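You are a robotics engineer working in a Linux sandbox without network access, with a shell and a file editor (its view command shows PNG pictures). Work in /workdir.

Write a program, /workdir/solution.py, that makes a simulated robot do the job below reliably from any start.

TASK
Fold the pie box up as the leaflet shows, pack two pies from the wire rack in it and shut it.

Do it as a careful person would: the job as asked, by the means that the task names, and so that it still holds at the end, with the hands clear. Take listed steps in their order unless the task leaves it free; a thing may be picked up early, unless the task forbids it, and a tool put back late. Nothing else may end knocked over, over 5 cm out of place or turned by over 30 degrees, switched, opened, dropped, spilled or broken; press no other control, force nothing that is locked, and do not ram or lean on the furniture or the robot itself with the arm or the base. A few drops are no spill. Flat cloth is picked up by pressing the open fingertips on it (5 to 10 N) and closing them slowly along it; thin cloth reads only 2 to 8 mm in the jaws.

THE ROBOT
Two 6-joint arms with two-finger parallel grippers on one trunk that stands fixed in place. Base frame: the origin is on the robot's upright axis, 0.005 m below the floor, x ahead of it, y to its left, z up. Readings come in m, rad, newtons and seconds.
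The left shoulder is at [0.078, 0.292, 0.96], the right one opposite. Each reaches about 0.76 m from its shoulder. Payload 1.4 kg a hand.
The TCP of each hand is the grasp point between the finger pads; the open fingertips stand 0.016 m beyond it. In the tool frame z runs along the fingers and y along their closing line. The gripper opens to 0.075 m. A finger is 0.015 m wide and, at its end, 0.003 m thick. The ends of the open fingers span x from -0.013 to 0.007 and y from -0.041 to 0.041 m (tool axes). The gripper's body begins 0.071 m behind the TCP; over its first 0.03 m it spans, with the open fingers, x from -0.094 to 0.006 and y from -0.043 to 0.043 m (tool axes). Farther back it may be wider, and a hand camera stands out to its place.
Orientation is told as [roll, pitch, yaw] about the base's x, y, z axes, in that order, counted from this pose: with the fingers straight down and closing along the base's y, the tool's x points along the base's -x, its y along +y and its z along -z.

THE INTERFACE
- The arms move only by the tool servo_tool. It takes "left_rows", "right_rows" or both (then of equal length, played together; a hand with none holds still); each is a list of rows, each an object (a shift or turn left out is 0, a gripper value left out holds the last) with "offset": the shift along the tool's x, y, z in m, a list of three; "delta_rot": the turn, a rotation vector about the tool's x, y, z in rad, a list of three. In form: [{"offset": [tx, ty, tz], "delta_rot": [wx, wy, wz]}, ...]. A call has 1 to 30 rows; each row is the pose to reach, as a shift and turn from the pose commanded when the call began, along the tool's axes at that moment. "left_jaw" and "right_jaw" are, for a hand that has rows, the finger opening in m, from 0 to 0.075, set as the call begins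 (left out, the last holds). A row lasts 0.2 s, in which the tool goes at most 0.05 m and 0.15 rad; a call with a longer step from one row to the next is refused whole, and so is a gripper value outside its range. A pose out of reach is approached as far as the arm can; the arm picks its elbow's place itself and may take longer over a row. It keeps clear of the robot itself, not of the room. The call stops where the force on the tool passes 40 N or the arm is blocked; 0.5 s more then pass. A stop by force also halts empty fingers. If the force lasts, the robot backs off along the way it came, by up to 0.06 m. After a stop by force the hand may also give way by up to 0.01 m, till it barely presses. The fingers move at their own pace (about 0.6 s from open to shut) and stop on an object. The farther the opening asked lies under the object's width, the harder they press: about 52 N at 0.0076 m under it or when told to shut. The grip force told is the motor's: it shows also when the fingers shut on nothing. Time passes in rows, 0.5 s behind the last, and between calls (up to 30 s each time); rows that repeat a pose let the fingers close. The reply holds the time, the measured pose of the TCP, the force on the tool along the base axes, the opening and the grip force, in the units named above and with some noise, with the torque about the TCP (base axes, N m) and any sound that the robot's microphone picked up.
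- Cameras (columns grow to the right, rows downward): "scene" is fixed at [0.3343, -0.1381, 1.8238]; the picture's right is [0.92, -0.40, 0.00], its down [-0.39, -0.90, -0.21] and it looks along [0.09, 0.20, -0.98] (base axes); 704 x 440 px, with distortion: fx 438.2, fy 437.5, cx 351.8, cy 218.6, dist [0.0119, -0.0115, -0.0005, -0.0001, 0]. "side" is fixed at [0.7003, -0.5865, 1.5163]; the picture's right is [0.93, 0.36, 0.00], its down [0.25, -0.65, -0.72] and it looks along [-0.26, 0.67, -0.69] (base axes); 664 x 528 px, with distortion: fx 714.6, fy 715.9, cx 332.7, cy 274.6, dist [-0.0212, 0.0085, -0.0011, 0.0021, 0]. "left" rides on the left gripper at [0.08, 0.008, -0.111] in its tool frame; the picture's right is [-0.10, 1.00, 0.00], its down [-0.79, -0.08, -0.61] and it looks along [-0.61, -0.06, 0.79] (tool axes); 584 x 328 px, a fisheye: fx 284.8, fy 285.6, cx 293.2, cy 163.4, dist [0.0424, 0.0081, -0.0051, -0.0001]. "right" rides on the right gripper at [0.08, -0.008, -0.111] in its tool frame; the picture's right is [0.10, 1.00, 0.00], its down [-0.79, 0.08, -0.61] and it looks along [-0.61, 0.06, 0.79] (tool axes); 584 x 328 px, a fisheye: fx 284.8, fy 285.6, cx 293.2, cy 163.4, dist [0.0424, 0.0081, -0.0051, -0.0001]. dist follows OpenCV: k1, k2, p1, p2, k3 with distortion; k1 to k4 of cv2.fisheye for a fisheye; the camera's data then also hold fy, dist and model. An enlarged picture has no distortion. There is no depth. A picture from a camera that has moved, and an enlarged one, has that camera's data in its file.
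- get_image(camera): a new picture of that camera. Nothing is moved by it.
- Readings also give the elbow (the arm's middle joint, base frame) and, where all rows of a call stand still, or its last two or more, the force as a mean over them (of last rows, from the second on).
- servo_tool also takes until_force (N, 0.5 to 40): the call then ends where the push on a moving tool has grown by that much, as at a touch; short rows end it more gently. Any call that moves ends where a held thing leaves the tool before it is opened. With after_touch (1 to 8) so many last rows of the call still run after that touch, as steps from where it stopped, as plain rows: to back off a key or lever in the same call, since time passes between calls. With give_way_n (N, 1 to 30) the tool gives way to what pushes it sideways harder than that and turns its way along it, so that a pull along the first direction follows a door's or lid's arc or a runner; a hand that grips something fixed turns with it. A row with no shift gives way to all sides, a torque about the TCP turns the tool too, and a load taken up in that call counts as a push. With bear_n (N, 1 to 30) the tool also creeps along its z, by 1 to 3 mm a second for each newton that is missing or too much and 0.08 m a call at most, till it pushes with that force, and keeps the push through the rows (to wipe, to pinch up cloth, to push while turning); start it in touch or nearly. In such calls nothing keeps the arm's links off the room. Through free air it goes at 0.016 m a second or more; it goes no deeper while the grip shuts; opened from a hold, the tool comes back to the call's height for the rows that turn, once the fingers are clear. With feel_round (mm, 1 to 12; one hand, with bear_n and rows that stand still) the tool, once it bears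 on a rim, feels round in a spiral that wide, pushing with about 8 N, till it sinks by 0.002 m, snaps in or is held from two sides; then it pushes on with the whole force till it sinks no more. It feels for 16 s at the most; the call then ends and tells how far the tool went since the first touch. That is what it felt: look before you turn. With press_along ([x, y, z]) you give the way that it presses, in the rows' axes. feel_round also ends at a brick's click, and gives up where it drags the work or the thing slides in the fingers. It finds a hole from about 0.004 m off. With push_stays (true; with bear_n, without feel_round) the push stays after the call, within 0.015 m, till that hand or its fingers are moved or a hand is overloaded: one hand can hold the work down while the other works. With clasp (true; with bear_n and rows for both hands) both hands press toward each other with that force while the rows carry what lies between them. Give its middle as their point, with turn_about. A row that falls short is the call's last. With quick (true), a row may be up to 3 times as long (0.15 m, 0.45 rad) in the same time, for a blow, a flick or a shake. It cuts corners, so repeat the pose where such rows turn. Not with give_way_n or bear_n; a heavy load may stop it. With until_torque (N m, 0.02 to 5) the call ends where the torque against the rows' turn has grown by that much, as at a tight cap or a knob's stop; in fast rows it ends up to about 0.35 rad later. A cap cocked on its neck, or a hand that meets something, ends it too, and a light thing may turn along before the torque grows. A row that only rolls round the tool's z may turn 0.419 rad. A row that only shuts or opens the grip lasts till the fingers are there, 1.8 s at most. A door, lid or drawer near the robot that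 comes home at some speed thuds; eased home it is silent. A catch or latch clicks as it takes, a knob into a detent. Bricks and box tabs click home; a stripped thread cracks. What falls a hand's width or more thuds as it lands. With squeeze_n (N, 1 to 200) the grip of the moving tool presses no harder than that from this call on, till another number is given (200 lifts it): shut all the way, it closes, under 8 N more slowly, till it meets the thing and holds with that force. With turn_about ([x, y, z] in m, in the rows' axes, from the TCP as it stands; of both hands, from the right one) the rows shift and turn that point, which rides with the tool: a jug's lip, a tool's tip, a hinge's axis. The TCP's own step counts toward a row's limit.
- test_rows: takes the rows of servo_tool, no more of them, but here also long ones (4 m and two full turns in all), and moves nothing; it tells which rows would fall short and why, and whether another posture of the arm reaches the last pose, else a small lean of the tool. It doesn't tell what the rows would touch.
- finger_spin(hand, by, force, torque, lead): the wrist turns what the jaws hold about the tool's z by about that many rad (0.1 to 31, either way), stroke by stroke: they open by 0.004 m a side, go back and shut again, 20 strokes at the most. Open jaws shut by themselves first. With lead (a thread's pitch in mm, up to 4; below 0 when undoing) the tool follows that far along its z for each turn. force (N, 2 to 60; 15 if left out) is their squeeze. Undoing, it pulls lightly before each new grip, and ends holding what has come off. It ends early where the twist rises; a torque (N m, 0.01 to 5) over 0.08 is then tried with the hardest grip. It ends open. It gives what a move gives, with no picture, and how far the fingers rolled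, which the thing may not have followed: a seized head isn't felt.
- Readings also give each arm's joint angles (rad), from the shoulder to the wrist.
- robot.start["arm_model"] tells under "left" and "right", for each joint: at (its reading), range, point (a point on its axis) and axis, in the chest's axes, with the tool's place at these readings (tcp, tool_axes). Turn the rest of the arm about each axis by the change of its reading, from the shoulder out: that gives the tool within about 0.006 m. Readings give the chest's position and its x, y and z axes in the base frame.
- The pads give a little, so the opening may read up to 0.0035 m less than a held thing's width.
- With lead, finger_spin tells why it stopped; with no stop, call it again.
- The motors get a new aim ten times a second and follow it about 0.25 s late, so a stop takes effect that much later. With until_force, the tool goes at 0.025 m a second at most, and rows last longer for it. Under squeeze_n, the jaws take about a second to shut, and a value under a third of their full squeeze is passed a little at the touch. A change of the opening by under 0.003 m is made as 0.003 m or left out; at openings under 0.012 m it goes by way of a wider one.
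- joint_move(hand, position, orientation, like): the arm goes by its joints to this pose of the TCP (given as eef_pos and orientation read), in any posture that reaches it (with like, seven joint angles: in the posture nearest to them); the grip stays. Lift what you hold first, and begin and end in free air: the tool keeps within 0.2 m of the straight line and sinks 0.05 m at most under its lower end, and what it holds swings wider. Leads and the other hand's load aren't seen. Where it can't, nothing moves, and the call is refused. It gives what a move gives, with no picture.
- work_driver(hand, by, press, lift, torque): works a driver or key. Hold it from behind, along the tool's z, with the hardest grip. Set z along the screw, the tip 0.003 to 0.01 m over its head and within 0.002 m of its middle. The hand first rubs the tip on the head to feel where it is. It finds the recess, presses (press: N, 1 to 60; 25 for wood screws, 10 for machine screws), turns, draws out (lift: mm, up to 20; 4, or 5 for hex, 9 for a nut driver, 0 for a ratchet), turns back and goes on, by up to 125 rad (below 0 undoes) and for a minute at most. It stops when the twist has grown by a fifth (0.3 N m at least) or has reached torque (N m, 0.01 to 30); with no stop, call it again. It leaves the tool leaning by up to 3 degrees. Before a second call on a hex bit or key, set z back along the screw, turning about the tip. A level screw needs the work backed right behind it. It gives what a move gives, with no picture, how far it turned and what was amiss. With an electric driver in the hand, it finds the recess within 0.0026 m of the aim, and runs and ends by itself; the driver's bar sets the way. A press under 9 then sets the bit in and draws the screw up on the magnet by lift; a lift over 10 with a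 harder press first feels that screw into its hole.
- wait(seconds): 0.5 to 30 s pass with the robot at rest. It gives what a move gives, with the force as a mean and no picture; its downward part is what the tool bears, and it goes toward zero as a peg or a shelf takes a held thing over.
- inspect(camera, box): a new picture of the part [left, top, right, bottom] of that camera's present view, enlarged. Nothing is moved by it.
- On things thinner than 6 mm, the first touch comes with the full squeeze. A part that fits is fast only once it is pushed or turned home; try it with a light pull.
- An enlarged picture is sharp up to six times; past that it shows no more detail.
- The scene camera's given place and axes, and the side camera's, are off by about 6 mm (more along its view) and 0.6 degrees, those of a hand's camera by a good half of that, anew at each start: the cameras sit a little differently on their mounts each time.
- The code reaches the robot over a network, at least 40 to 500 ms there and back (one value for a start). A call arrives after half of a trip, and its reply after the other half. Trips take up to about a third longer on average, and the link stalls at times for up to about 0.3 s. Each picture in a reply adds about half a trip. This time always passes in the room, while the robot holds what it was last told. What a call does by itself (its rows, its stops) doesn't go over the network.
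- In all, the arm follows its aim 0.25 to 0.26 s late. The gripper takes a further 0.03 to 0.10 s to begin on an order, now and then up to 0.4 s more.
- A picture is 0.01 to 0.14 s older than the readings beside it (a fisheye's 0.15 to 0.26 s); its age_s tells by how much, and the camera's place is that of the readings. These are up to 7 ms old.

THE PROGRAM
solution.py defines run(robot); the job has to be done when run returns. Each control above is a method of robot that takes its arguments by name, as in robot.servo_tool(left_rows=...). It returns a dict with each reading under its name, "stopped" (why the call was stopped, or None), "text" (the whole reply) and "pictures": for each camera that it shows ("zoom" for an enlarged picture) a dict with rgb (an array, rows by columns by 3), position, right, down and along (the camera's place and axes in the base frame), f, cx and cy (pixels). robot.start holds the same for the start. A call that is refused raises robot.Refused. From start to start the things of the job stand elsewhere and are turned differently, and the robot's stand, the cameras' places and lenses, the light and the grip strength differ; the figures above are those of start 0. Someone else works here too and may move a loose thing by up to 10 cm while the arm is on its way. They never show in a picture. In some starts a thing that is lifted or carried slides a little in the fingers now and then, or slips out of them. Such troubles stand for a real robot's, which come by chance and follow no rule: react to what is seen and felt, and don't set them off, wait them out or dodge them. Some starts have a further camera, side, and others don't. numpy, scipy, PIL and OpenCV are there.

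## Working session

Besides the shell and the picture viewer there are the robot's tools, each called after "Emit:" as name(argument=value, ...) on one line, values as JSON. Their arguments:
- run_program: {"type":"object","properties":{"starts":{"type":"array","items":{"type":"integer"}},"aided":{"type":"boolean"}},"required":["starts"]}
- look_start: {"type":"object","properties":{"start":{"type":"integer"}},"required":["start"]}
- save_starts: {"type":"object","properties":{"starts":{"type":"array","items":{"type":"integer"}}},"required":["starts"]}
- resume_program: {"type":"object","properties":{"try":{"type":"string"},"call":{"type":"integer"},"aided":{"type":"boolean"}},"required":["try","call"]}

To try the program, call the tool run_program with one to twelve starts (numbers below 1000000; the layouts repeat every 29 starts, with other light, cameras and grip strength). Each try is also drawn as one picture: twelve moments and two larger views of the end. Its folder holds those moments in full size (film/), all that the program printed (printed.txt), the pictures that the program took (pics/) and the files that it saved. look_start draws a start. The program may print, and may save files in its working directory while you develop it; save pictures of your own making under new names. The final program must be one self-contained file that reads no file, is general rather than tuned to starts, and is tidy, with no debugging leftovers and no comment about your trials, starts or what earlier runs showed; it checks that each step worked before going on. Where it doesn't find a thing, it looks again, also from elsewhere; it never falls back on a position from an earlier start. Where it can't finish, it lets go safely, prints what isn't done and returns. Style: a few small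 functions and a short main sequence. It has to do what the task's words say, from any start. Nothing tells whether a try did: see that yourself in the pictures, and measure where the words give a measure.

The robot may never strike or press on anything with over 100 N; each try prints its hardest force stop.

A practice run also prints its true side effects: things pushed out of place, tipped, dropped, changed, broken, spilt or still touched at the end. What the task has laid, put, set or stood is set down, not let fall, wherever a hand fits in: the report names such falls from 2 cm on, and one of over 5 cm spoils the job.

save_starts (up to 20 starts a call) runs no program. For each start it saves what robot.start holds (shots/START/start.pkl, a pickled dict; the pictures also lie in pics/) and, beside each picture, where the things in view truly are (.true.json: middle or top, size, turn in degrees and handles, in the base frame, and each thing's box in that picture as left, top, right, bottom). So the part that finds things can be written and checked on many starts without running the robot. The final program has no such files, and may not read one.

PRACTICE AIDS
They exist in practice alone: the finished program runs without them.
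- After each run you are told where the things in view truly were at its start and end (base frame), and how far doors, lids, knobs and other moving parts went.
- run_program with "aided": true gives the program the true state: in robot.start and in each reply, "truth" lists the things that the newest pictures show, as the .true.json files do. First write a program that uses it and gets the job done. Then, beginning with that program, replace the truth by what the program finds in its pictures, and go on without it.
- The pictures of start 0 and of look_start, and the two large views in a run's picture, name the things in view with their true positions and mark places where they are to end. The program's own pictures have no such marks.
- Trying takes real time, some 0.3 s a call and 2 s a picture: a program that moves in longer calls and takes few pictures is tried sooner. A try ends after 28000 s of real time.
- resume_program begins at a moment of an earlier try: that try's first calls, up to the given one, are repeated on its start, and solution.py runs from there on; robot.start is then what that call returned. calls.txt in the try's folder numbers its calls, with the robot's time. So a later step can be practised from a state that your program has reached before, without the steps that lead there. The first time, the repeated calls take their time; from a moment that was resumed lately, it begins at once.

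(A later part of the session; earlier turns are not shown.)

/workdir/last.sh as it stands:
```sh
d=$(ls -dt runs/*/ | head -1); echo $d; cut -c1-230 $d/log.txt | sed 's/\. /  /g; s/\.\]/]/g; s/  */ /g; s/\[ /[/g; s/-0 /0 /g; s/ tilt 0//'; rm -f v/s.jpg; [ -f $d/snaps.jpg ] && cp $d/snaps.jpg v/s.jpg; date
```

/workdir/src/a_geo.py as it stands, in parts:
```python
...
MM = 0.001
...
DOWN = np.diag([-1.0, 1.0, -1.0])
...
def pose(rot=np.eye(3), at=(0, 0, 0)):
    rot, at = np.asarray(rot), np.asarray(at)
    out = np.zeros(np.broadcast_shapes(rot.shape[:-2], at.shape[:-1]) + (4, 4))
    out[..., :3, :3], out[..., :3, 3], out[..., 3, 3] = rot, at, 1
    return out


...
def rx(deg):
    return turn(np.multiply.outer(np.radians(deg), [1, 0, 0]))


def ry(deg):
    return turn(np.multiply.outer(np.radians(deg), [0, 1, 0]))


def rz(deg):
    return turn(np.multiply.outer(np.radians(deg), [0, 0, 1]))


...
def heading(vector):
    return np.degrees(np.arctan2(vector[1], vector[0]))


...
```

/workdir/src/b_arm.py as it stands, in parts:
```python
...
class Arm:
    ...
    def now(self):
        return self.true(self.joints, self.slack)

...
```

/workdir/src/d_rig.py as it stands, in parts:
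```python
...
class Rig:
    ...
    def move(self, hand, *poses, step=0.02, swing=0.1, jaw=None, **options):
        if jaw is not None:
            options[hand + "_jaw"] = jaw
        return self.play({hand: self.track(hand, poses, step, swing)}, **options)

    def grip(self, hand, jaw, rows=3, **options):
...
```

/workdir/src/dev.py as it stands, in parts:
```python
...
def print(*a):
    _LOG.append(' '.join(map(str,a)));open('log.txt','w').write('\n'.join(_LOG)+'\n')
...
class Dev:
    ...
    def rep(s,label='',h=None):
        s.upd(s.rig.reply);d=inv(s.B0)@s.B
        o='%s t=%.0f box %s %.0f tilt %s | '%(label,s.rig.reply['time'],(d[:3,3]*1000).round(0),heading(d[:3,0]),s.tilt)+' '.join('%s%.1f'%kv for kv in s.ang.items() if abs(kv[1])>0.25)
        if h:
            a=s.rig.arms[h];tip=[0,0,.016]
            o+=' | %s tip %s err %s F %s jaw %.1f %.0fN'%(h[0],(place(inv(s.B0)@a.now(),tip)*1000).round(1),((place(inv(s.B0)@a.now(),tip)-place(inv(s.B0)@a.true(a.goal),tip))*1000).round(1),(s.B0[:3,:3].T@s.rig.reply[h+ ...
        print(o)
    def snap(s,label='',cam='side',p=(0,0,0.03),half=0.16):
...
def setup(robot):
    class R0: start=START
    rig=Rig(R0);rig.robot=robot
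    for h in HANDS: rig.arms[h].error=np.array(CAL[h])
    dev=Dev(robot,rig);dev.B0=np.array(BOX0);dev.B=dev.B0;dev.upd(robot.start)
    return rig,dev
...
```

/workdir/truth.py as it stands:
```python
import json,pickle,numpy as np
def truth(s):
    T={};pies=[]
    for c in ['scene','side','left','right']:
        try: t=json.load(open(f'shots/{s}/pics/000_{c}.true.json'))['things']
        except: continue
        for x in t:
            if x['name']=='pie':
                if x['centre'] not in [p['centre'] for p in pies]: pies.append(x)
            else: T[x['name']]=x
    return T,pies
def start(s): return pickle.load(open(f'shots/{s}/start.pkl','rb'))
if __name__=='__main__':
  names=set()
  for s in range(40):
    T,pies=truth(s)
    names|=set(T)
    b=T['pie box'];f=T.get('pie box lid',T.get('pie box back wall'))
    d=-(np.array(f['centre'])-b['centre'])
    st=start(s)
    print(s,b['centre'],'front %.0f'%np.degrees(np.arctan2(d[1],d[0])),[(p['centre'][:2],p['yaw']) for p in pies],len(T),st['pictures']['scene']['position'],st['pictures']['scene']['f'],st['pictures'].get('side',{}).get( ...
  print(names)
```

```bash
cd /workdir && sh last.sh
```

```text
runs/015_start1/
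down t=7 box [0 0 0] 0 | | l tip [0 105 -3.4] err [0 1.2 21.2] F [-2 -3 12] jaw 71.7 0N
jaw t=14 box [1 2 0] 0 | | l tip [0.2 103.7 -3.3] err [0.3 -0.1 21.3] F [0 1 11] jaw 62.4 6N
roll2 t=16 box [1 2 0] 0 | RS5.2 | l tip [0.3 103.7 -0.2] err [0.4 -0.3 23 ] F [4 6 7] jaw 62.1 5N
wait t=18 box [1 2 0] 0 | RS5.2 | l tip [0.3 103.7 -0.2] err [0.4 -0.3 23 ] F [3 4 9] jaw 62.1 4N
wait t=20 box [1 2 0] 0 | RS5.2 | l tip [0.3 103.7 -0.2] err [0.4 -0.3 23 ] F [3 4 10] jaw 62.1 5N
wait t=23 box [1 2 0] 0 | RS5.2 | l tip [0.3 103.7 -0.2] err [0.4 -0.3 23 ] F [3 4 9] jaw 62.1 5N
wait t=25 box [1 2 0] 0 | RS5.2 | l tip [0.3 103.7 -0.2] err [0.4 -0.3 23 ] F [3 4 9] jaw 62.1 4N
wait t=28 box [1 2 0] 0 | RS5.2 | l tip [0.3 103.7 -0.2] err [0.4 -0.3 23 ] F [3 3 10] jaw 62.1 5N
wait t=30 box [1 2 0] 0 | RS5.2 | l tip [0.3 103.7 -0.2] err [0.4 -0.3 23 ] F [3 4 9] jaw 62.1 5N
roll8 t=33 box [1 7 0] 0 | | l tip [-1.4 102.6 1.3] err [-1.3 -1.4 21.5] F [-2 -4 7] jaw 41.7 1N
open t=36 box [1 6 0] 0 | | l tip [2.4 109.5 11 ] err [2.4 5.5 1.2] F [4 3 -3] jaw 74.7 0N
up t=38 box [1 6 0] 0 | | l tip [-1.5 104.6 80.2] err [-1.5 0.6 -1.6] F [-1 0 -2] jaw 74.7 0N
down t=43 box [0 0 0] 0 | | l tip [0.4 105.7 -2.8] err [0.4 1.8 21.7] F [2 2 12] jaw 71.7 0N
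jaw t=50 box [0 2 0] 0 | RS0.3 | l tip [-0.4 104.5 -3.1] err [-0.4 0.7 21.5] F [1 3 12] jaw 61.8 8N
roll35 t=52 box [3 13 0] 1 | | l tip [2.6 105.3 14.5] err [2.6 5.5 20.9] F [-2 -3 10] jaw 45.6 0N
open t=56 box [1 4 0] 0 | | l tip [1.2 101.9 24.8] err [1.2 2.1 1.2] F [3 3 -6] jaw 75.0 0N
up t=57 box [1 4 0] 0 | | l tip [-0.3 99.6 95.9] err [-0.3 -0.2 0.4] F [0 1 -4] jaw 75.0 0N
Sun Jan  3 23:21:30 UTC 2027
```

```bash
cd /workdir && cat > src/t.py <<'EOF'
def main(robot):
    rig,dev=setup(robot);B=dev.B0
    def P(R,p,pt=(0,0,13.5)): return B@pose(R@DOWN,np.array(p)*MM)@pose(at=-np.array(pt)*MM)
    h='left'
    X=-93;Y=102
    R=lambda a:ry(a)@rz(90)
    for k in(0,):
        B=dev.B0=dev.B
        rig.move(h,P(R(-3),(X,Y,60)),P(R(-3),(X,Y,10)),jaw=0.075)
        rig.move(h,P(R(-2),(X,Y,-22)),step=0.003);dev.rep('down',h)
        rig.grip(h,0.03,squeeze_n=8);dev.rep('jaw',h)
        dev.snap('sq',h)
        g=rig.arms[h].jaw*500
        for a in(2,5,8,12,16,21,27,34,42):
            rig.move(h,P(R(a),(X+g,Y,-22),(0,-g,13.5)),step=0.003,swing=0.03);dev.rep('roll%d'%a,h)
            if a==5: dev.snap('roll',p=(-.124,.1,0),half=0.04)
            if rig.arms[h].jaw<0.045 and 'truth' in robot.start: break
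        dev.snap('roll',h)
        rig.move(h,P(R(a),(X+g,Y,8),(0,-g,13.5)),jaw=0.075,step=0.004,squeeze_n=200);dev.rep('open',h)
        rig.move(h,P(R(a),(X+g,Y,80),(0,-g,13.5)));dev.rep('up',h)
    dev.snap('roll')
EOF
python3 build.py 1 t
```

```text
dry calls 14
```

Emit:
run_program(starts=[1], aided=true)

```text
start 1: the program ran to its end; ended at 29 s after 14 calls; force stops 0; side effects: none; picture: runs/016_start1/film.png
truly, at the start (base frame, m): pie box middle [0.352, 0.151, 0.725], turned 23.0 degrees; pie middle [0.383, -0.16, 0.751], turned -173.0 degrees; pie box inside top [0.351, 0.152, 0.726], turned 23.0 degrees; pie middle [0.471, -0.155, 0.751], turned -180.0 degrees; wire rack middle [0.427, -0.157, 0.73], turned 93.0 degrees; pie box inner wall middle [0.41, 0.01, 0.725], turned to -0.0 degrees (shut 90.0, open 0.0); pie box wall top middle [0.399, 0.036, 0.725], turned to -0.0 degrees (shut 90.0, open 0.0); pie box left front ear middle [0.289, 0.022, 0.725], turned to -0.0 degrees (shut 90.0, open 0.0); pie box back wall middle [0.315, 0.238, 0.725], turned to -0.0 degrees (shut 90.0, open 0.0); pie box left back ear middle [0.217, 0.197, 0.725], turned to 0.0 degrees (shut 90.0, open 0.0); pie box left side middle [0.253, 0.109, 0.725], turned to 0.0 degrees (shut 90.0, open 0.0); pie box front wall middle [0.388, 0.063, 0.725], turned to -0.0 degrees (shut 90.0, open 0.0); pie box lid middle [0.281, 0.321, 0.725], turned to 0.0 degrees (shut 90.0, open 0.0); pie box left lid wing middle [0.191, 0.287, 0.725], turned to 0.0 degrees (shut 90.0, open 0.0); pie box right back ear middle [0.415, 0.279, 0.725], turned to 0.0 degrees (shut 90.0, open 0.0); pie box right side middle [0.451, 0.192, 0.725], turned to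 -0.0 degrees (shut 90.0, open 0.0)
truly, at the end (base frame, m): pie box middle [0.352, 0.157, 0.725], turned 24.0 degrees; pie middle [0.383, -0.16, 0.751], turned -173.0 degrees; pie box inside top [0.351, 0.159, 0.727], turned 24.0 degrees; pie middle [0.471, -0.155, 0.751], turned -180.0 degrees; pie box right back ear middle [0.412, 0.286, 0.727], turned to 3.4 degrees (shut 90.0, open 0.0); pie box right side middle [0.45, 0.2, 0.725], turned to -0.0 degrees (shut 90.0, open 0.0); pie box back wall middle [0.314, 0.244, 0.725], turned to 0.0 degrees (shut 90.0, open 0.0); pie box right lid wing middle [0.365, 0.367, 0.725], turned to 0.0 degrees (shut 90.0, open 0.0); pie box lid middle [0.278, 0.326, 0.725], turned to -0.0 degrees (shut 90.0, open 0.0); pie box right front ear middle [0.488, 0.113, 0.725], turned to 0.0 degrees (shut 90.0, open 0.0); wire rack middle [0.427, -0.157, 0.73], turned 93.0 degrees; pie box front wall middle [0.39, 0.07, 0.725], turned to -0.0 degrees (shut 90.0, open 0.0); pie box left back ear middle [0.216, 0.201, 0.725], turned to 0.0 degrees (shut 90.0, open 0.0); pie box lid flap middle [0.244, 0.404, 0.725], turned to 0.0 degrees (shut 90.0, open 0.0); pie box left lid wing middle [0.189, 0.29, 0.725], turned to 0.0 degrees (shut 90.0, open 0.0); pie box left side middle [0.254, 0.114, 0.725], turned to 0.0 degrees (shut 90.0, open 0.0)
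truly, parts that move: pie box inner wall turns from 90 (shut) to 0 (open) degrees: -0 at the start, -0 to -0 on the way, -0 at the end; pie box wall top turns from 90 (shut) to 0 (open) degrees: -0 at the start, -0 to -0 on the way, 0 at the end; pie box left front ear turns from 90 (shut) to 0 (open) degrees: -0 at the start, -0 to -0 on the way, -0 at the end; pie box back wall turns from 90 (shut) to 0 (open) degrees: -0 at the start, -0 to -0 on the way, 0 at the end; pie box left back ear turns from 90 (shut) to 0 (open) degrees: 0 at the start, 0 to 0 on the way, 0 at the end; pie box left side turns from 90 (shut) to 0 (open) degrees: 0 at the start, 0 to 0 on the way, 0 at the end; pie box front wall turns from 90 (shut) to 0 (open) degrees: -0 at the start, -0 to -0 on the way, -0 at the end; pie box lid turns from 90 (shut) to 0 (open) degrees: 0 at the start, 0 to 0 on the way, -0 at the end
```

```bash
cd /workdir && sh last.sh
```

```text
runs/016_start1/
down t=7 box [0 0 0] 0 | | l tip [-92.1 102.4 -2.7] err [0.8 0.5 21.8] F [-4 -7 16] jaw 75.0 0N
jaw t=14 box [-1 -1 0] 0 | | l tip [-91.8 102.1 -3.1] err [1.1 0.1 21.5] F [-2 -3 15] jaw 67.2 10N
roll2 t=16 box [-2 0 0] 0 | RB3.2 | l tip [-91.6 102.4 -1.2] err [1.5 0.5 22.2] F [-4 -3 13] jaw 67.2 9N
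roll5 t=17 box [-2 0 0] 0 | RB6.9 | l tip [-92.3 102.3 0.5] err [0.8 0.4 22.1] F [-5 -4 12] jaw 66.9 8N
roll8 t=19 box [-2 0 0] 0 | RB10.7 | l tip [-91.5 101.8 2.2] err [1.5 -0.1 22 ] F [-5 -3 13] jaw 66.9 8N
roll12 t=21 box [-2 0 0] 0 | RB15.5 | l tip [-91.4 102.6 4.8] err [1.4 0.7 22.3] F [-3 -5 13] jaw 66.6 6N
roll16 t=24 box [-4 2 0] 0 | RB3.4 | l tip [-88.6 104.9 4.4] err [3.8 3 19.6] F [-2 -6 11] jaw 41.1 0N
open t=27 box [-6 2 1] 1 | RB3.4 | l tip [-98.8 102.3 17.2] err [-6.4 0.4 2.4] F [2 4 -3] jaw 74.7 0N
up t=29 box [-6 2 1] 1 | RB3.4 | l tip [-94.4 101.6 84.5] err [-2 -0.3 -2.3] F [0 0 -6] jaw 74.7 0N
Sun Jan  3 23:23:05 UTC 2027
```

```bash
cd /workdir && cat > src/t.py <<'EOF'
def main(robot):
    rig,dev=setup(robot);B=dev.B0
    def P(R,p,pt=(0,0,13.5)): return B@pose(R@DOWN,np.array(p)*MM)@pose(at=-np.array(pt)*MM)
    h='left'
    Y=105;D=-32
    for sq in(12,17):
        B=dev.B0=dev.B
        rig.move(h,P(rx(-3),(0,Y,60)),P(rx(-3),(0,Y,10)),jaw=0.068)
        rig.move(h,P(rx(-3),(0,Y,-8)),step=0.003);dev.rep('down',h)
        rig.move(h,P(rx(0),(0,Y,D)),step=0.003);dev.rep('down',h)
        rig.grip(h,0.0,squeeze_n=sq,rows=1);dev.rep('jaw',h)
        dev.snap('sq',h)
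        g=rig.arms[h].jaw*500
        for a in(3,6,9,12,16,20,25,30,36):
            rig.move(h,P(rx(a),(0,Y-g-a*.2,D),(0,-g,13.5)),step=0.003,swing=0.03,jaw=0.0,squeeze_n=sq);dev.rep('roll%d'%a,h)
            if rig.arms[h].jaw<0.045 and 'truth' in robot.start: break
        dev.snap('roll',h)
        rig.move(h,P(rx(a),(0,Y-g,8),(0,-g,13.5)),jaw=0.075,step=0.004,squeeze_n=200);dev.rep('open',h)
        rig.move(h,P(rx(a),(0,Y-g,80),(0,-g,13.5)));dev.rep('up',h)
        if dev.ang.get('RS',0)>3: break
    dev.snap('roll')
EOF
python3 build.py 1 t
```

```text
dry calls 30
```

Emit:
run_program(starts=[1], aided=true)

```text
start 1: the program ran to its end; ended at 50 s after 21 calls; force stops 0; side effects: none; picture: runs/017_start1/film.png
truly, at the start (base frame, m): pie box middle [0.352, 0.151, 0.725], turned 23.0 degrees; pie middle [0.383, -0.16, 0.751], turned -173.0 degrees; pie box inside top [0.351, 0.152, 0.726], turned 23.0 degrees; pie middle [0.471, -0.155, 0.751], turned -180.0 degrees; wire rack middle [0.427, -0.157, 0.73], turned 93.0 degrees; pie box inner wall middle [0.41, 0.01, 0.725], turned to -0.0 degrees (shut 90.0, open 0.0); pie box wall top middle [0.399, 0.036, 0.725], turned to -0.0 degrees (shut 90.0, open 0.0); pie box left front ear middle [0.289, 0.022, 0.725], turned to -0.0 degrees (shut 90.0, open 0.0); pie box back wall middle [0.315, 0.238, 0.725], turned to -0.0 degrees (shut 90.0, open 0.0); pie box left back ear middle [0.217, 0.197, 0.725], turned to 0.0 degrees (shut 90.0, open 0.0); pie box left side middle [0.253, 0.109, 0.725], turned to 0.0 degrees (shut 90.0, open 0.0); pie box front wall middle [0.388, 0.063, 0.725], turned to -0.0 degrees (shut 90.0, open 0.0); pie box lid middle [0.281, 0.321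, 0.725], turned to 0.0 degrees (shut 90.0, open 0.0); pie box left lid wing middle [0.191, 0.287, 0.725], turned to 0.0 degrees (shut 90.0, open 0.0); pie box right back ear middle [0.415, 0.279, 0.725], turned to 0.0 degrees (shut 90.0, open 0.0); pie box right side middle [0.451, 0.192, 0.725], turned to -0.0 degrees (shut 90.0, open 0.0)
truly, at the end (base frame, m): pie box middle [0.367, 0.154, 0.725], turned 23.0 degrees; pie middle [0.383, -0.16, 0.751], turned -173.0 degrees; pie box inside top [0.366, 0.156, 0.727], turned 23.0 degrees; pie middle [0.471, -0.155, 0.751], turned -180.0 degrees; pie box right side middle [0.466, 0.196, 0.725], turned to 0.0 degrees (shut 90.0, open 0.0); pie box right back ear middle [0.429, 0.283, 0.725], turned to 0.1 degrees (shut 90.0, open 0.0); pie box right front ear middle [0.503, 0.109, 0.725], turned to 0.0 degrees (shut 90.0, open 0.0); pie box back wall middle [0.33, 0.242, 0.725], turned to -0.0 degrees (shut 90.0, open 0.0); pie box front wall middle [0.404, 0.067, 0.725], turned to 0.0 degrees (shut 90.0, open 0.0); pie box wall top middle [0.416, 0.041, 0.725], turned to -0.0 degrees (shut 90.0, open 0.0); wire rack middle [0.427, -0.157, 0.73], turned 93.0 degrees; pie box right lid wing middle [0.382, 0.364, 0.725], turned to 0.0 degrees (shut 90.0, open 0.0); pie box inner wall middle [0.427, 0.014, 0.725], turned to 0.0 degrees (shut 90.0, open 0.0); pie box lid middle [0.295, 0.324, 0.725], turned to 0.0 degrees (shut 90.0, open 0.0); pie box left side middle [0.269, 0.112, 0.725], turned to -0.0 degrees (shut 90.0, open 0.0); pie box left back ear middle [0.232, 0.199, 0.725], turned to 0.0 degrees (shut 90.0, open 0.0)
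truly, parts that move: pie box inner wall turns from 90 (shut) to 0 (open) degrees: -0 at the start, -0 to -0 on the way, 0 at the end; pie box wall top turns from 90 (shut) to 0 (open) degrees: -0 at the start, -0 to -0 on the way, -0 at the end; pie box left front ear turns from 90 (shut) to 0 (open) degrees: -0 at the start, -0 to -0 on the way, 0 at the end; pie box back wall turns from 90 (shut) to 0 (open) degrees: -0 at the start, -0 to -0 on the way, -0 at the end; pie box left back ear turns from 90 (shut) to 0 (open) degrees: 0 at the start, 0 to 0 on the way, 0 at the end; pie box left side turns from 90 (shut) to 0 (open) degrees: 0 at the start, 0 to 0 on the way, -0 at the end; pie box front wall turns from 90 (shut) to 0 (open) degrees: -0 at the start, -0 to -0 on the way, 0 at the end; pie box lid turns from 90 (shut) to 0 (open) degrees: 0 at the start, 0 to 0 on the way, 0 at the end
```

```bash
cd /workdir && sh last.sh
```

```text
runs/017_start1/
down t=6 box [0 0 0] 0 | | l tip [1.1 104.4 -1.6] err [1.1 -0.4 8.9] F [-1 -1 6] jaw 68.1 0N
down t=9 box [0 0 0] 0 | | l tip [0 105.4 -3.7] err [0.1 0.5 30.8] F [4 4 17] jaw 68.1 0N
jaw t=15 box [0 1 0] 0 | | l tip [-0.1 103.3 -3.7] err [-0.1 -1.6 30.9] F [3 1 17] jaw 60.6 15N
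roll3 t=17 box [0 0 0] 0 | RS1.5 | l tip [1 104.3 -0.3] err [1 -0.2 32.7] F [3 0 15] jaw 56.7 1N
roll6 t=19 box [1 8 0] 0 | RS0.9 | l tip [-0.1 98.2 -1.1] err [-0.1 -5.6 30.3] F [-2 -5 14] jaw 23.1 1N
open t=23 box [2 11 0] 1 | RS0.9 | l tip [-1.5 112.9 9.6] err [-1.5 7.9 1 ] F [5 6 -3] jaw 75.0 0N
up t=25 box [2 11 0] 1 | RS0.9 | l tip [-0.2 106.5 78.7] err [-0.2 1.5 -1.9] F [-1 0 -3] jaw 75.0 0N
down t=29 box [0 0 0] 0 | RS0.9 | l tip [1 105 -2.1] err [1 0.2 8.4] F [0 -1 4] jaw 67.8 0N
down t=31 box [0 0 0] 0 | RS0.9 | l tip [0 105.7 -3.7] err [0.1 0.8 30.8] F [4 4 17] jaw 68.1 1N
jaw t=37 box [0 1 0] 0 | RS1.2 | l tip [-0.6 103.2 -3.8] err [-0.6 -1.7 30.8] F [1 1 18] jaw 60.6 14N
roll3 t=40 box [0 1 0] 0 | RS5.2 | l tip [-0.5 105.9 -1.3] err [-0.5 1.5 31.7] F [-2 -1 10] jaw 54.3 5N
roll6 t=43 box [1 9 0] 0 | | l tip [-0.1 100.8 -1.7] err [-0.1 -3 29.7] F [1 -2 11] jaw 10.8 1N
open t=47 box [1 4 0] -1 | | l tip [2.4 111.6 10.1] err [2.5 6.6 1.5] F [5 6 -3] jaw 74.4 0N
up t=49 box [1 4 0] -1 | | l tip [-1 106.3 79.2] err [-0.9 1.3 -1.4] F [-1 0 -5] jaw 74.4 0N
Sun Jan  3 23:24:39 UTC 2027
```

```bash
cd /workdir && cat > src/t.py <<'EOF'
def main(robot):
    rig,dev=setup(robot);B=dev.B0
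    def P(R,p,pt=(0,0,13.5)): return B@pose(R@DOWN,np.array(p)*MM)@pose(at=-np.array(pt)*MM)
    h='left'
    Y=102;D=-36
    for sq in(12,20):
        B=dev.B0=dev.B
        rig.move(h,P(rx(-3),(0,Y,60)),P(rx(-3),(0,Y,10)),jaw=0.075)
        rig.move(h,P(rx(-3),(0,Y,-8)),P(rx(0),(0,Y,D)),step=0.003);dev.rep('down',h)
        rig.grip(h,0.0,squeeze_n=sq,rows=1);dev.rep('jaw',h)
        dev.snap('sq',h)
        g=rig.arms[h].jaw*500
        for a in(3,5,7,9,12,16,20,25,30,36):
            rig.move(h,P(rx(a),(0,Y-g-a*.2,D),(0,-g,13.5)),step=0.003,swing=0.03);dev.rep('roll%d'%a,h)
            if rig.arms[h].jaw<0.045 and 'truth' in robot.start: break
        dev.snap('roll',h)
        rig.move(h,P(rx(a),(0,Y-g,8),(0,-g,13.5)),jaw=0.075,step=0.004,squeeze_n=200);dev.rep('open',h)
        rig.move(h,P(rx(a),(0,Y-g,80),(0,-g,13.5)));dev.rep('up',h)
        if dev.ang.get('RS',0)>3: break
    X=-93;Y=102;D=-22
    R=lambda a:ry(a)@rz(90)
    for k in(0,1):
        B=dev.B0=dev.B
        rig.move(h,P(R(-3),(X,Y,60)),P(R(-3),(X,Y,10)),jaw=0.075)
        rig.move(h,P(R(-2),(X,Y,-22)),step=0.003);dev.rep('down',h)
        rig.grip(h,0.0,squeeze_n=8,rows=1);dev.rep('jaw',h)
        g=rig.arms[h].jaw*500
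        for a in(8,12,15,18,22,27,34,42):
            rig.move(h,P(R(a),(X+g+.2*a,Y,-22),(0,-g,13.5)),step=0.003,swing=0.03);dev.rep('roll%d'%a,h)
            if rig.arms[h].jaw<0.045 and 'truth' in robot.start: break
        dev.snap('roll',h)
        rig.move(h,P(R(a),(X+g,Y,8),(0,-g,13.5)),jaw=0.075,step=0.004,squeeze_n=200);dev.rep('open',h)
        rig.move(h,P(R(a),(X+g,Y,80),(0,-g,13.5)));dev.rep('up',h)
    dev.snap('roll')
EOF
python3 build.py 1 t
```

```text
dry calls 56
```

Emit:
run_program(starts=[1], aided=true)

```text
start 1: the program ran to its end; ended at 102 s after 41 calls; force stops 0; side effects: none; picture: runs/018_start1/film.png
truly, at the start (base frame, m): pie box middle [0.352, 0.151, 0.725], turned 23.0 degrees; pie middle [0.383, -0.16, 0.751], turned -173.0 degrees; pie box inside top [0.351, 0.152, 0.726], turned 23.0 degrees; pie middle [0.471, -0.155, 0.751], turned -180.0 degrees; wire rack middle [0.427, -0.157, 0.73], turned 93.0 degrees; pie box inner wall middle [0.41, 0.01, 0.725], turned to -0.0 degrees (shut 90.0, open 0.0); pie box wall top middle [0.399, 0.036, 0.725], turned to -0.0 degrees (shut 90.0, open 0.0); pie box left front ear middle [0.289, 0.022, 0.725], turned to -0.0 degrees (shut 90.0, open 0.0); pie box back wall middle [0.315, 0.238, 0.725], turned to -0.0 degrees (shut 90.0, open 0.0); pie box left back ear middle [0.217, 0.197, 0.725], turned to 0.0 degrees (shut 90.0, open 0.0); pie box left side middle [0.253, 0.109, 0.725], turned to 0.0 degrees (shut 90.0, open 0.0); pie box front wall middle [0.388, 0.063, 0.725], turned to -0.0 degrees (shut 90.0, open 0.0); pie box lid middle [0.281, 0.321, 0.725], turned to 0.0 degrees (shut 90.0, open 0.0); pie box left lid wing middle [0.191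, 0.287, 0.725], turned to 0.0 degrees (shut 90.0, open 0.0); pie box right back ear middle [0.415, 0.279, 0.725], turned to 0.0 degrees (shut 90.0, open 0.0); pie box right side middle [0.451, 0.192, 0.725], turned to -0.0 degrees (shut 90.0, open 0.0)
truly, at the end (base frame, m): pie box middle [0.372, 0.162, 0.725], turned 27.0 degrees; pie middle [0.383, -0.16, 0.751], turned -173.0 degrees; pie box inside top [0.371, 0.163, 0.727], turned 27.0 degrees; pie middle [0.471, -0.155, 0.751], turned -180.0 degrees; pie box right back ear middle [0.425, 0.294, 0.726], turned to 2.5 degrees (shut 90.0, open 0.0); pie box right side middle [0.468, 0.21, 0.725], turned to -0.0 degrees (shut 90.0, open 0.0); pie box right lid wing middle [0.373, 0.372, 0.725], turned to 0.0 degrees (shut 90.0, open 0.0); pie box back wall middle [0.329, 0.246, 0.725], turned to 0.0 degrees (shut 90.0, open 0.0); pie box lid middle [0.289, 0.326, 0.725], turned to -0.0 degrees (shut 90.0, open 0.0); pie box right front ear middle [0.51, 0.125, 0.725], turned to 0.0 degrees (shut 90.0, open 0.0); wire rack middle [0.427, -0.157, 0.73], turned 93.0 degrees; pie box front wall middle [0.415, 0.077, 0.725], turned to -0.0 degrees (shut 90.0, open 0.0); pie box left back ear middle [0.234, 0.198, 0.725], turned to 0.0 degrees (shut 90.0, open 0.0); pie box lid flap middle [0.25, 0.402, 0.725], turned to 0.0 degrees (shut 90.0, open 0.0); pie box left lid wing middle [0.202, 0.286, 0.725], turned to 0.0 degrees (shut 90.0, open 0.0); pie box left side middle [0.276, 0.113, 0.725], turned to 0.0 degrees (shut 90.0, open 0.0)
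truly, parts that move: pie box inner wall turns from 90 (shut) to 0 (open) degrees: -0 at the start, -0 to -0 on the way, -0 at the end; pie box wall top turns from 90 (shut) to 0 (open) degrees: -0 at the start, -0 to -0 on the way, 0 at the end; pie box left front ear turns from 90 (shut) to 0 (open) degrees: -0 at the start, -0 to -0 on the way, 0 at the end; pie box back wall turns from 90 (shut) to 0 (open) degrees: -0 at the start, -0 to -0 on the way, 0 at the end; pie box left back ear turns from 90 (shut) to 0 (open) degrees: 0 at the start, 0 to 0 on the way, 0 at the end; pie box left side turns from 90 (shut) to 0 (open) degrees: 0 at the start, 0 to 0 on the way, 0 at the end; pie box front wall turns from 90 (shut) to 0 (open) degrees: -0 at the start, -0 to 0.1 on the way, -0 at the end; pie box lid turns from 90 (shut) to 0 (open) degrees: 0 at the start, 0 to 0 on the way, -0 at the end
```

```bash
cd /workdir && sh last.sh
```

```text
runs/018_start1/
down t=8 box [0 0 0] 0 | | l tip [0.7 102.2 -3.8] err [0.7 0.3 34.7] F [3 3 19] jaw 75.0 0N
jaw t=14 box [0 1 0] 0 | | l tip [-0.4 100.1 -3.9] err [-0.3 -1.8 34.7] F [3 3 20] jaw 66.3 13N
roll3 t=16 box [0 1 0] 0 | RS4.8 | l tip [0.5 100.1 -0.6] err [0.5 -1.3 36.2] F [2 3 17] jaw 66.3 12N
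roll5 t=18 box [0 1 0] 0 | RS7.3 | l tip [0 99.9 -0.1] err [0.1 -1.1 35.6] F [3 1 17] jaw 66.0 12N
roll7 t=19 box [0 1 0] 0 | RS9.7 | l tip [0.3 100.2 1.5] err [0.3 -0.4 36 ] F [4 3 15] jaw 65.4 8N
roll9 t=21 box [1 4 0] 0 | | l tip [-0.7 96.7 1 ] err [-0.7 -3.4 34.3] F [4 -1 19] jaw 49.2 1N
roll12 t=23 box [2 11 0] 0 | | l tip [0.5 93.6 0.3] err [0.5 -5.7 32 ] F [3 -2 16] jaw 23.7 1N
open t=27 box [3 14 0] 1 | | l tip [1.9 108 14.9] err [1.9 6.2 2.5] F [3 2 -3] jaw 75.0 0N
up t=29 box [3 14 0] 1 | | l tip [-1 102.3 82.2] err [-1 0.6 -2.2] F [0 -1 -3] jaw 75.0 0N
down t=35 box [0 0 0] 0 | | l tip [0.8 103 -3.5] err [0.8 1 35.1] F [3 5 19] jaw 75.0 0N
jaw t=41 box [0 0 0] -1 | RS1.5 | l tip [0.8 104 -3.1] err [0.9 2.1 35.4] F [1 1 19] jaw 56.1 17N
roll3 t=45 box [2 9 0] 1 | RS0.8 | l tip [-0.2 94.2 -3 ] err [-0.2 -7.2 34 ] F [-3 -8 17] jaw 6.0 2N
open t=49 box [2 8 0] 1 | RS0.5 | l tip [-1.2 110.1 9.2] err [-1.2 8.1 2.2] F [3 4 -2] jaw 74.7 0N
up t=51 box [2 8 0] 1 | RS0.5 | l tip [-0.6 103.9 77.6] err [-0.5 1.8 -1.3] F [0 0 -3] jaw 74.7 0N
down t=59 box [0 0 0] 0 | | l tip [-93.4 102 -3.3] err [-0.4 0 21.2] F [-5 -6 14] jaw 74.7 0N
jaw t=65 box [-2 1 0] 0 | | l tip [-91.8 102.2 -2.9] err [1.1 0.3 21.6] F [-2 -1 12] jaw 68.1 6N
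roll8 t=67 box [-2 0 0] -1 | RB10.8 | l tip [-92 102.6 2.5] err [-0.6 0.6 22.3] F [-3 -5 12] jaw 65.1 7N
roll12 t=69 box [-2 0 0] -1 | RB15.7 | l tip [-91.4 102.5 4.8] err [-1 0.5 22.2] F [-5 -5 11] jaw 64.8 5N
roll15 t=71 box [0 0 0] -1 | RB2.9 | l tip [-89.9 103.6 5.4] err [-0.4 1.7 21 ] F [-5 -7 11] jaw 54.0 0N
roll18 t=72 box [-4 2 0] 0 | RB2.9 | l tip [-85.9 104.4 4 ] err [2.6 2.5 17.9] F [0 -1 6] jaw 31.8 0N
open t=75 box [-5 1 0] 1 | RB2.9 | l tip [-102 99.2 18 ] err [-9.8 -2.7 1.9] F [3 6 -3] jaw 75.0 0N
up t=77 box [-5 1 0] 1 | RB2.9 | l tip [-93.9 102.7 87.9] err [-1.8 0.8 -0.2] F [-1 -1 -3] jaw 75.0 0N
down t=83 box [0 0 -0] 0 | RB2.9 | l tip [-94.2 102.7 -3.9] err [-1.3 0.8 20.7] F [-5 -7 14] jaw 75.0 0N
jaw t=89 box [-2 1 -0] 0 | RB2.8 | l tip [-93.1 103.3 -3.3] err [-0.2 1.3 21.3] F [-3 -3 13] jaw 66.3 7N
roll8 t=91 box [-1 0 -0] 0 | RB11.0 | l tip [-92.7 103.4 2.2] err [-1.2 1.5 22.1] F [-4 -4 12] jaw 63.0 6N
roll12 t=93 box [-1 0 -0] 0 | RB15.8 | l tip [-92.1 103.1 4.7] err [-1.6 1.2 22.3] F [-3 -2 13] jaw 62.7 5N
roll15 t=95 box [-1 0 -0] 0 | RB3.1 | l tip [-90.5 103.8 5 ] err [-1 1.9 20.9] F [1 0 8] jaw 48.6 0N
roll18 t=96 box [-5 3 -0] 1 | RB3.1 | l tip [-86.9 105 2.5] err [1.7 3.1 16.7] F [-4 -6 7] jaw 22.8 0N
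open t=100 box [-2 0 0] 1 | RB2.5 | l tip [-101.4 99.2 16.8] err [-9.3 -2.7 1 ] F [2 5 -2] jaw 75.0 0N
up t=101 box [-2 0 0] 1 | RB2.5 | l tip [-93.2 102.8 86 ] err [-1 0.9 -1.8] F [-1 0 -3] jaw 75.0 0N
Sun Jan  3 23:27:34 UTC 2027
```

```bash
cd /workdir && cat > src/t.py <<'EOF'
def main(robot):
    rig,dev=setup(robot);B=dev.B0
    def P(R,p,pt=(0,0,13.5)): return B@pose(R@DOWN,np.array(p)*MM)@pose(at=-np.array(pt)*MM)
    h='left'
    Y=106.5;D=-36
    for sq in(12,12,12):
        B=dev.B0=dev.B
        th=np.radians(dev.ang.get('RS',0));Y=106.5-25*(1-np.cos(th))
        rig.move(h,P(rx(-3),(0,Y,60)),P(rx(-3),(0,Y,10)),jaw=0.066)
        rig.move(h,P(rx(-3),(0,Y,-8)),P(rx(0),(0,Y,D)),step=0.003);dev.rep('down',h)
        rig.grip(h,0.0,squeeze_n=sq,rows=1);dev.rep('jaw',h)
        dev.snap('sq',h)
        g=rig.arms[h].jaw*500
        for a in(1,3,6,9,12,16,20,25,30):
            rig.move(h,P(rx(a),(0,Y-g-min(a*1.2,14),D),(0,-g,13.5)),step=0.003,swing=0.03);dev.rep('roll%d'%a,h)
            A=rig.arms[h];print('   a_true %.1f'%np.degrees(np.arcsin((inv(B)@A.now())[2,1])),((A.order-A.joints)*1000).round(),B[:3,:3].T@rig.reply['left_torque'])
            if rig.arms[h].jaw<0.04 and 'truth' in robot.start: break
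        dev.snap('roll',h)
        rig.move(h,P(rx(a),(0,Y-g,8),(0,-g,13.5)),jaw=0.075,step=0.004,squeeze_n=200);dev.rep('open',h)
        rig.move(h,P(rx(a),(0,Y-g,80),(0,-g,13.5)));dev.rep('up',h)
    dev.snap('roll')
EOF
python3 build.py 1 t
```

```text
dry calls 42
```

Emit:
run_program(starts=[1], aided=true)

```text
start 1: the program ran to its end; ended at 81 s after 36 calls; force stops 0; side effects: none; picture: runs/019_start1/film.png
truly, at the start (base frame, m): pie box middle [0.352, 0.151, 0.725], turned 23.0 degrees; pie middle [0.383, -0.16, 0.751], turned -173.0 degrees; pie box inside top [0.351, 0.152, 0.726], turned 23.0 degrees; pie middle [0.471, -0.155, 0.751], turned -180.0 degrees; wire rack middle [0.427, -0.157, 0.73], turned 93.0 degrees; pie box inner wall middle [0.41, 0.01, 0.725], turned to -0.0 degrees (shut 90.0, open 0.0); pie box wall top middle [0.399, 0.036, 0.725], turned to -0.0 degrees (shut 90.0, open 0.0); pie box left front ear middle [0.289, 0.022, 0.725], turned to -0.0 degrees (shut 90.0, open 0.0); pie box back wall middle [0.315, 0.238, 0.725], turned to -0.0 degrees (shut 90.0, open 0.0); pie box left back ear middle [0.217, 0.197, 0.725], turned to 0.0 degrees (shut 90.0, open 0.0); pie box left side middle [0.253, 0.109, 0.725], turned to 0.0 degrees (shut 90.0, open 0.0); pie box front wall middle [0.388, 0.063, 0.725], turned to -0.0 degrees (shut 90.0, open 0.0); pie box lid middle [0.281, 0.321, 0.725], turned to 0.0 degrees (shut 90.0, open 0.0); pie box left lid wing middle [0.191, 0.287, 0.725], turned to 0.0 degrees (shut 90.0, open 0.0); pie box right back ear middle [0.415, 0.279, 0.725], turned to 0.0 degrees (shut 90.0, open 0.0); pie box right side middle [0.451, 0.192, 0.725], turned to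 -0.0 degrees (shut 90.0, open 0.0)
truly, at the end (base frame, m): pie box middle [0.37, 0.153, 0.725], turned 24.0 degrees; pie middle [0.383, -0.16, 0.751], turned -173.0 degrees; pie box inside top [0.369, 0.155, 0.727], turned 24.0 degrees; pie middle [0.471, -0.155, 0.751], turned -180.0 degrees; pie box right side middle [0.468, 0.196, 0.727], turned to 3.4 degrees (shut 90.0, open 0.0); pie box right back ear middle [0.43, 0.283, 0.727], turned to 0.0 degrees (shut 90.0, open 0.0); pie box right front ear middle [0.506, 0.109, 0.727], turned to 0.1 degrees (shut 90.0, open 0.0); pie box back wall middle [0.332, 0.24, 0.725], turned to -0.0 degrees (shut 90.0, open 0.0); pie box front wall middle [0.408, 0.066, 0.725], turned to 0.0 degrees (shut 90.0, open 0.0); pie box wall top middle [0.42, 0.04, 0.725], turned to -0.0 degrees (shut 90.0, open 0.0); wire rack middle [0.427, -0.157, 0.73], turned 93.0 degrees; pie box inner wall middle [0.431, 0.014, 0.725], turned to -0.0 degrees (shut 90.0, open 0.0); pie box right lid wing middle [0.383, 0.363, 0.725], turned to 0.0 degrees (shut 90.0, open 0.0); pie box left side middle [0.272, 0.11, 0.725], turned to 0.0 degrees (shut 90.0, open 0.0); pie box lid middle [0.296, 0.322, 0.725], turned to -0.0 degrees (shut 90.0, open 0.0); pie box left back ear middle [0.234, 0.197, 0.725], turned to 0.0 degrees (shut 90.0, open 0.0)
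truly, parts that move: pie box inner wall turns from 90 (shut) to 0 (open) degrees: -0 at the start, -0 to -0 on the way, -0 at the end; pie box wall top turns from 90 (shut) to 0 (open) degrees: -0 at the start, -0 to -0 on the way, -0 at the end; pie box left front ear turns from 90 (shut) to 0 (open) degrees: -0 at the start, -0 to -0 on the way, 0 at the end; pie box back wall turns from 90 (shut) to 0 (open) degrees: -0 at the start, -0 to -0 on the way, -0 at the end; pie box left back ear turns from 90 (shut) to 0 (open) degrees: 0 at the start, 0 to 0 on the way, 0 at the end; pie box left side turns from 90 (shut) to 0 (open) degrees: 0 at the start, 0 to 0 on the way, 0 at the end; pie box front wall turns from 90 (shut) to 0 (open) degrees: -0 at the start, -0 to -0 on the way, 0 at the end; pie box lid turns from 90 (shut) to 0 (open) degrees: 0 at the start, 0 to 0 on the way, -0 at the end
```

```bash
cd /workdir && sh last.sh
```

```text
runs/019_start1/
down t=8 box [0 0 0] 0 | | l tip [0.4 106.8 -3.4] err [0.4 0.4 35.2] F [2 2 20] jaw 66.0 1N
jaw t=14 box [0 0 0] 0 | RS0.4 | l tip [-0.6 103.8 -4.1] err [-0.5 -2.7 34.5] F [1 0 20] jaw 58.5 14N
roll1 t=16 box [0 0 0] 0 | RS1.1 | l tip [-1.1 103.4 -3.9] err [-1.1 -1.9 34.2] F [3 4 19] jaw 58.5 13N
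 a_true -0.6 [-3 76 44 -142 15 5] [-0.867 0.107 -0.1 ]
roll3 t=18 box [0 0 0] 0 | RS4.6 | l tip [0.3 103.4 -0.8] err [0.3 0.4 36.3] F [4 4 14] jaw 58.2 12N
 a_true 2.5 [1 61 32 -126 7 7] [-0.796 0.045 -0.02 ]
roll6 t=19 box [0 0 0] 0 | RS9.1 | l tip [0.3 104.4 1.3] err [0.3 5 36.8] F [2 4 14] jaw 55.8 8N
 a_true 6.4 [2 60 40 -126 -8 8] [-0.764 0.042 -0.15 ]
roll9 t=21 box [1 3 0] 0 | | l tip [-0.3 101.1 1.7] err [-0.3 5.5 35.6] F [3 0 17] jaw 42.9 0N
 a_true 10.1 [0 64 28 -112 -18 8] [-0.475 0.212 -0.08 ]
roll12 t=22 box [2 7 0] 0 | | l tip [0.2 96.7 0.5] err [0.2 4.4 33 ] F [0 -3 16] jaw 22.2 1N
 a_true 13.6 [-8 60 22 -102 -30 4] [-0.372 0.071 -0.18 ]
open t=26 box [2 4 0] 0 | | l tip [-1.9 106.9 10.5] err [-1.9 0.6 -1.1] F [-1 0 -4] jaw 75.0 0N
up t=28 box [2 4 0] 0 | | l tip [-0.6 107.2 82.1] err [-0.6 0.8 -1.5] F [0 1 -5] jaw 75.0 0N
down t=34 box [0 0 0] 0 | | l tip [0.2 107.6 -3.4] err [0.2 1.1 35.2] F [2 2 19] jaw 66.0 0N
jaw t=40 box [0 1 0] 0 | | l tip [0.2 105.1 -3.4] err [0.3 -1.3 35.2] F [2 3 19] jaw 57.9 13N
roll1 t=42 box [0 1 0] 0 | RS0.7 | l tip [-0.5 104.6 -3.9] err [-0.5 -0.7 34.2] F [2 1 19] jaw 57.9 13N
 a_true -0.4 [-1 76 44 -136 17 -1] [-0.805 0.125 -0.03 ]
roll3 t=44 box [2 4 0] 0 | RS0.9 | l tip [-0.4 100.8 -1.9] err [-0.3 -2.1 35.2] F [5 4 15] jaw 41.4 0N
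 a_true 2.4 [-2 62 24 -121 8 1] [-0.56 0.064 0.04 ]
roll6 t=46 box [2 8 0] 1 | RS0.9 | l tip [-0.9 96.4 -1.4] err [-0.8 -2.9 34.1] F [4 2 15] jaw 22.2 1N
 a_true 5.2 [-5 55 35 -138 1 -2] [-0.443 0.058 -0.04 ]
open t=50 box [3 10 0] 1 | RS0.9 | l tip [-0.9 108.9 7.6] err [-0.9 2.4 -0.9] F [0 1 -2] jaw 75.0 0N
up t=51 box [3 10 0] 1 | RS0.9 | l tip [-0.9 107.8 79.1] err [-0.8 1.3 -1.4] F [1 1 -3] jaw 75.0 0N
down t=58 box [0 0 0] 0 | RS0.9 | l tip [0.5 108 -3.7] err [0.6 1.6 34.8] F [4 4 17] jaw 66.0 0N
jaw t=63 box [0 1 0] 0 | RS1.0 | l tip [-0.2 104.6 -4.3] err [-0.2 -1.8 34.3] F [2 2 18] jaw 57.6 13N
roll1 t=65 box [0 1 0] 0 | RS2.3 | l tip [1 104 -3.8] err [1.1 -1.2 34.3] F [4 4 18] jaw 57.6 13N
 a_true 0.1 [-3 74 44 -132 8 2] [-0.835 0.043 -0.05 ]
roll3 t=67 box [0 1 0] 0 | RS5.3 | l tip [0.5 104.4 -1.5] err [0.5 1.5 35.5] F [2 2 15] jaw 57.6 13N
 a_true 2.7 [1 56 33 -119 5 4] [-0.751 0.083 -0.02 ]
roll6 t=68 box [0 1 0] 0 | RS9.9 | l tip [1.1 104 0.7] err [1.1 4.6 36.2] F [4 3 16] jaw 57.3 11N
 a_true 6.7 [0 60 32 -110 -8 5] [-0.861 0.033 -0.03 ]
roll9 t=69 box [0 1 0] 0 | RS14.1 | l tip [1.5 103.2 2.6] err [1.5 7.5 36.6] F [2 1 15] jaw 57.0 10N
 a_true 10.3 [1 61 35 -108 -16 8] [-0.841 0.079 -0.05 ]
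roll12 t=71 box [0 1 0] 0 | RS18.7 | l tip [1.1 102.6 4.5] err [1.1 10.3 37 ] F [2 2 17] jaw 56.7 8N
 a_true 14.3 [2 66 27 -94 -29 10] [-0.886 0.099 -0.11 ]
roll16 t=74 box [2 10 0] 0 | RS3.4 | l tip [2.6 99.2 1.4] err [2.7 7.2 31.9] F [-1 -3 15] jaw 21.9 0N
 a_true 18.5 [-9 55 20 -78 -37 8] [-0.385 0.095 -0.09 ]
open t=78 box [1 4 0] 0 | RS3.4 | l tip [-2 106.1 12 ] err [-2 0.1 -1.4] F [0 0 -2] jaw 74.7 0N
up t=80 box [1 4 0] 0 | RS3.4 | l tip [-0.5 106.6 84.9] err [-0.5 0.6 -0.6] F [0 0 -2] jaw 74.7 0N
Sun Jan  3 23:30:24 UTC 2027
```

```bash
cd /workdir
cat > src/t.py <<'EOF'
def main(robot):
    rig,dev=setup(robot);B=dev.B0
    def P(R,p,pt=(0,0,13.5)): return B@pose(R@DOWN,np.array(p)*MM)@pose(at=-np.array(pt)*MM)
    h='left'
    def span(th,yi,D):
        t=np.radians(th);O=np.array([81.5+50.8*np.cos(t)+1.6*np.sin(t),50.8*np.sin(t)-1.6*np.cos(t)]);I=np.array([yi,1.6])
        m=(O+I)/2;return P(rx(heading(O-I)),(0,m[0],m[1]-D)),norm(O-I)*MM
    rig.move(h,span(0,61,-60)[0],span(0,61,-10)[0],jaw=0.075)
    rig.move(h,span(0,61,22)[0],step=0.003);dev.rep('down',h)
    rig.grip(h,0.068,rows=1);dev.rep('jaw',h)
    dev.snap('sq',h)
    for th,yi in[(5,66.5),(10,69.5),(15,72.3),(21,75),(27,77.7),(34,80.5)]:
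        T,w=span(th,yi,22)
        rig.move(h,T,step=0.003,swing=0.04,jaw=w-0.0015);dev.rep('th%d %.1f'%(th,w*1000),h)
    dev.snap('sq',h)
    dev.snap('roll',p=(0,.1,0.02),half=.1)
    for a,w in[(20,47),(10,42),(0,34),(0,22),(0,12),(0,2)]:
        rig.move(h,P(rx(a),(0,79.5,1.6-16),(0,-w/2,13.5)),step=0.004,swing=0.06,jaw=w*MM);dev.rep('w%d'%w,h)
    dev.snap('sq',h)
    dev.snap('roll',p=(0,.1,0.02),half=.1)
    rig.grip(h,0.04,rows=1);dev.rep('open',h)
    rig.move(h,P(rx(0),(0,80,90)));dev.rep('up',h)
    rig.grip(h,0.04,rows=30);dev.rep('wait',h)
    dev.snap('roll')
EOF
python3 build.py 1 t
```

```text
dry calls 18
```

Emit:
run_program(starts=[1], aided=true)

```text
start 1: the program ran to its end; ended at 41 s after 24 calls; force stops 0; side effects: none; picture: runs/020_start1/film.png
truly, at the start (base frame, m): pie box middle [0.352, 0.151, 0.725], turned 23.0 degrees; pie middle [0.383, -0.16, 0.751], turned -173.0 degrees; pie box inside top [0.351, 0.152, 0.726], turned 23.0 degrees; pie middle [0.471, -0.155, 0.751], turned -180.0 degrees; wire rack middle [0.427, -0.157, 0.73], turned 93.0 degrees; pie box inner wall middle [0.41, 0.01, 0.725], turned to -0.0 degrees (shut 90.0, open 0.0); pie box wall top middle [0.399, 0.036, 0.725], turned to -0.0 degrees (shut 90.0, open 0.0); pie box left front ear middle [0.289, 0.022, 0.725], turned to -0.0 degrees (shut 90.0, open 0.0); pie box back wall middle [0.315, 0.238, 0.725], turned to -0.0 degrees (shut 90.0, open 0.0); pie box left back ear middle [0.217, 0.197, 0.725], turned to 0.0 degrees (shut 90.0, open 0.0); pie box left side middle [0.253, 0.109, 0.725], turned to 0.0 degrees (shut 90.0, open 0.0); pie box front wall middle [0.388, 0.063, 0.725], turned to -0.0 degrees (shut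 90.0, open 0.0); pie box lid middle [0.281, 0.321, 0.725], turned to 0.0 degrees (shut 90.0, open 0.0); pie box left lid wing middle [0.191, 0.287, 0.725], turned to 0.0 degrees (shut 90.0, open 0.0); pie box right back ear middle [0.415, 0.279, 0.725], turned to 0.0 degrees (shut 90.0, open 0.0); pie box right side middle [0.451, 0.192, 0.725], turned to -0.0 degrees (shut 90.0, open 0.0)
truly, at the end (base frame, m): pie box middle [0.361, 0.15, 0.725], turned 22.0 degrees; pie middle [0.383, -0.16, 0.751], turned -173.0 degrees; pie box inside top [0.36, 0.151, 0.727], turned 22.0 degrees; pie middle [0.471, -0.155, 0.751], turned -180.0 degrees; pie box right side middle [0.46, 0.19, 0.725], turned to 0.0 degrees (shut 90.0, open 0.0); pie box right back ear middle [0.425, 0.277, 0.725], turned to 0.0 degrees (shut 90.0, open 0.0); pie box right front ear middle [0.496, 0.102, 0.725], turned to 0.0 degrees (shut 90.0, open 0.0); pie box back wall middle [0.325, 0.237, 0.725], turned to -0.0 degrees (shut 90.0, open 0.0); pie box front wall middle [0.397, 0.062, 0.725], turned to 0.0 degrees (shut 90.0, open 0.0); pie box wall top middle [0.408, 0.035, 0.725], turned to -0.0 degrees (shut 90.0, open 0.0); pie box inner wall middle [0.419, 0.009, 0.725], turned to -0.0 degrees (shut 90.0, open 0.0); wire rack middle [0.427, -0.157, 0.73], turned 93.0 degrees; pie box left side middle [0.262, 0.109, 0.725], turned to 0.1 degrees (shut 90.0, open 0.0); pie box right lid wing middle [0.379, 0.359, 0.725], turned to 0.0 degrees (shut 90.0, open 0.0); pie box lid middle [0.291, 0.32, 0.725], turned to -0.0 degrees (shut 90.0, open 0.0); pie box left back ear middle [0.226, 0.197, 0.725], turned to 0.0 degrees (shut 90.0, open 0.0)
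truly, parts that move: pie box inner wall turns from 90 (shut) to 0 (open) degrees: -0 at the start, -0 to -0 on the way, -0 at the end; pie box wall top turns from 90 (shut) to 0 (open) degrees: -0 at the start, -0 to -0 on the way, -0 at the end; pie box left front ear turns from 90 (shut) to 0 (open) degrees: -0 at the start, -0 to -0 on the way, 0 at the end; pie box back wall turns from 90 (shut) to 0 (open) degrees: -0 at the start, -0 to -0 on the way, -0 at the end; pie box left back ear turns from 90 (shut) to 0 (open) degrees: 0 at the start, 0 to 0 on the way, 0 at the end; pie box left side turns from 90 (shut) to 0 (open) degrees: 0 at the start, 0 to 0.1 on the way, 0.1 at the end; pie box front wall turns from 90 (shut) to 0 (open) degrees: -0 at the start, -0 to -0 on the way, 0 at the end; pie box lid turns from 90 (shut) to 0 (open) degrees: 0 at the start, 0 to 0 on the way, -0 at the end
```

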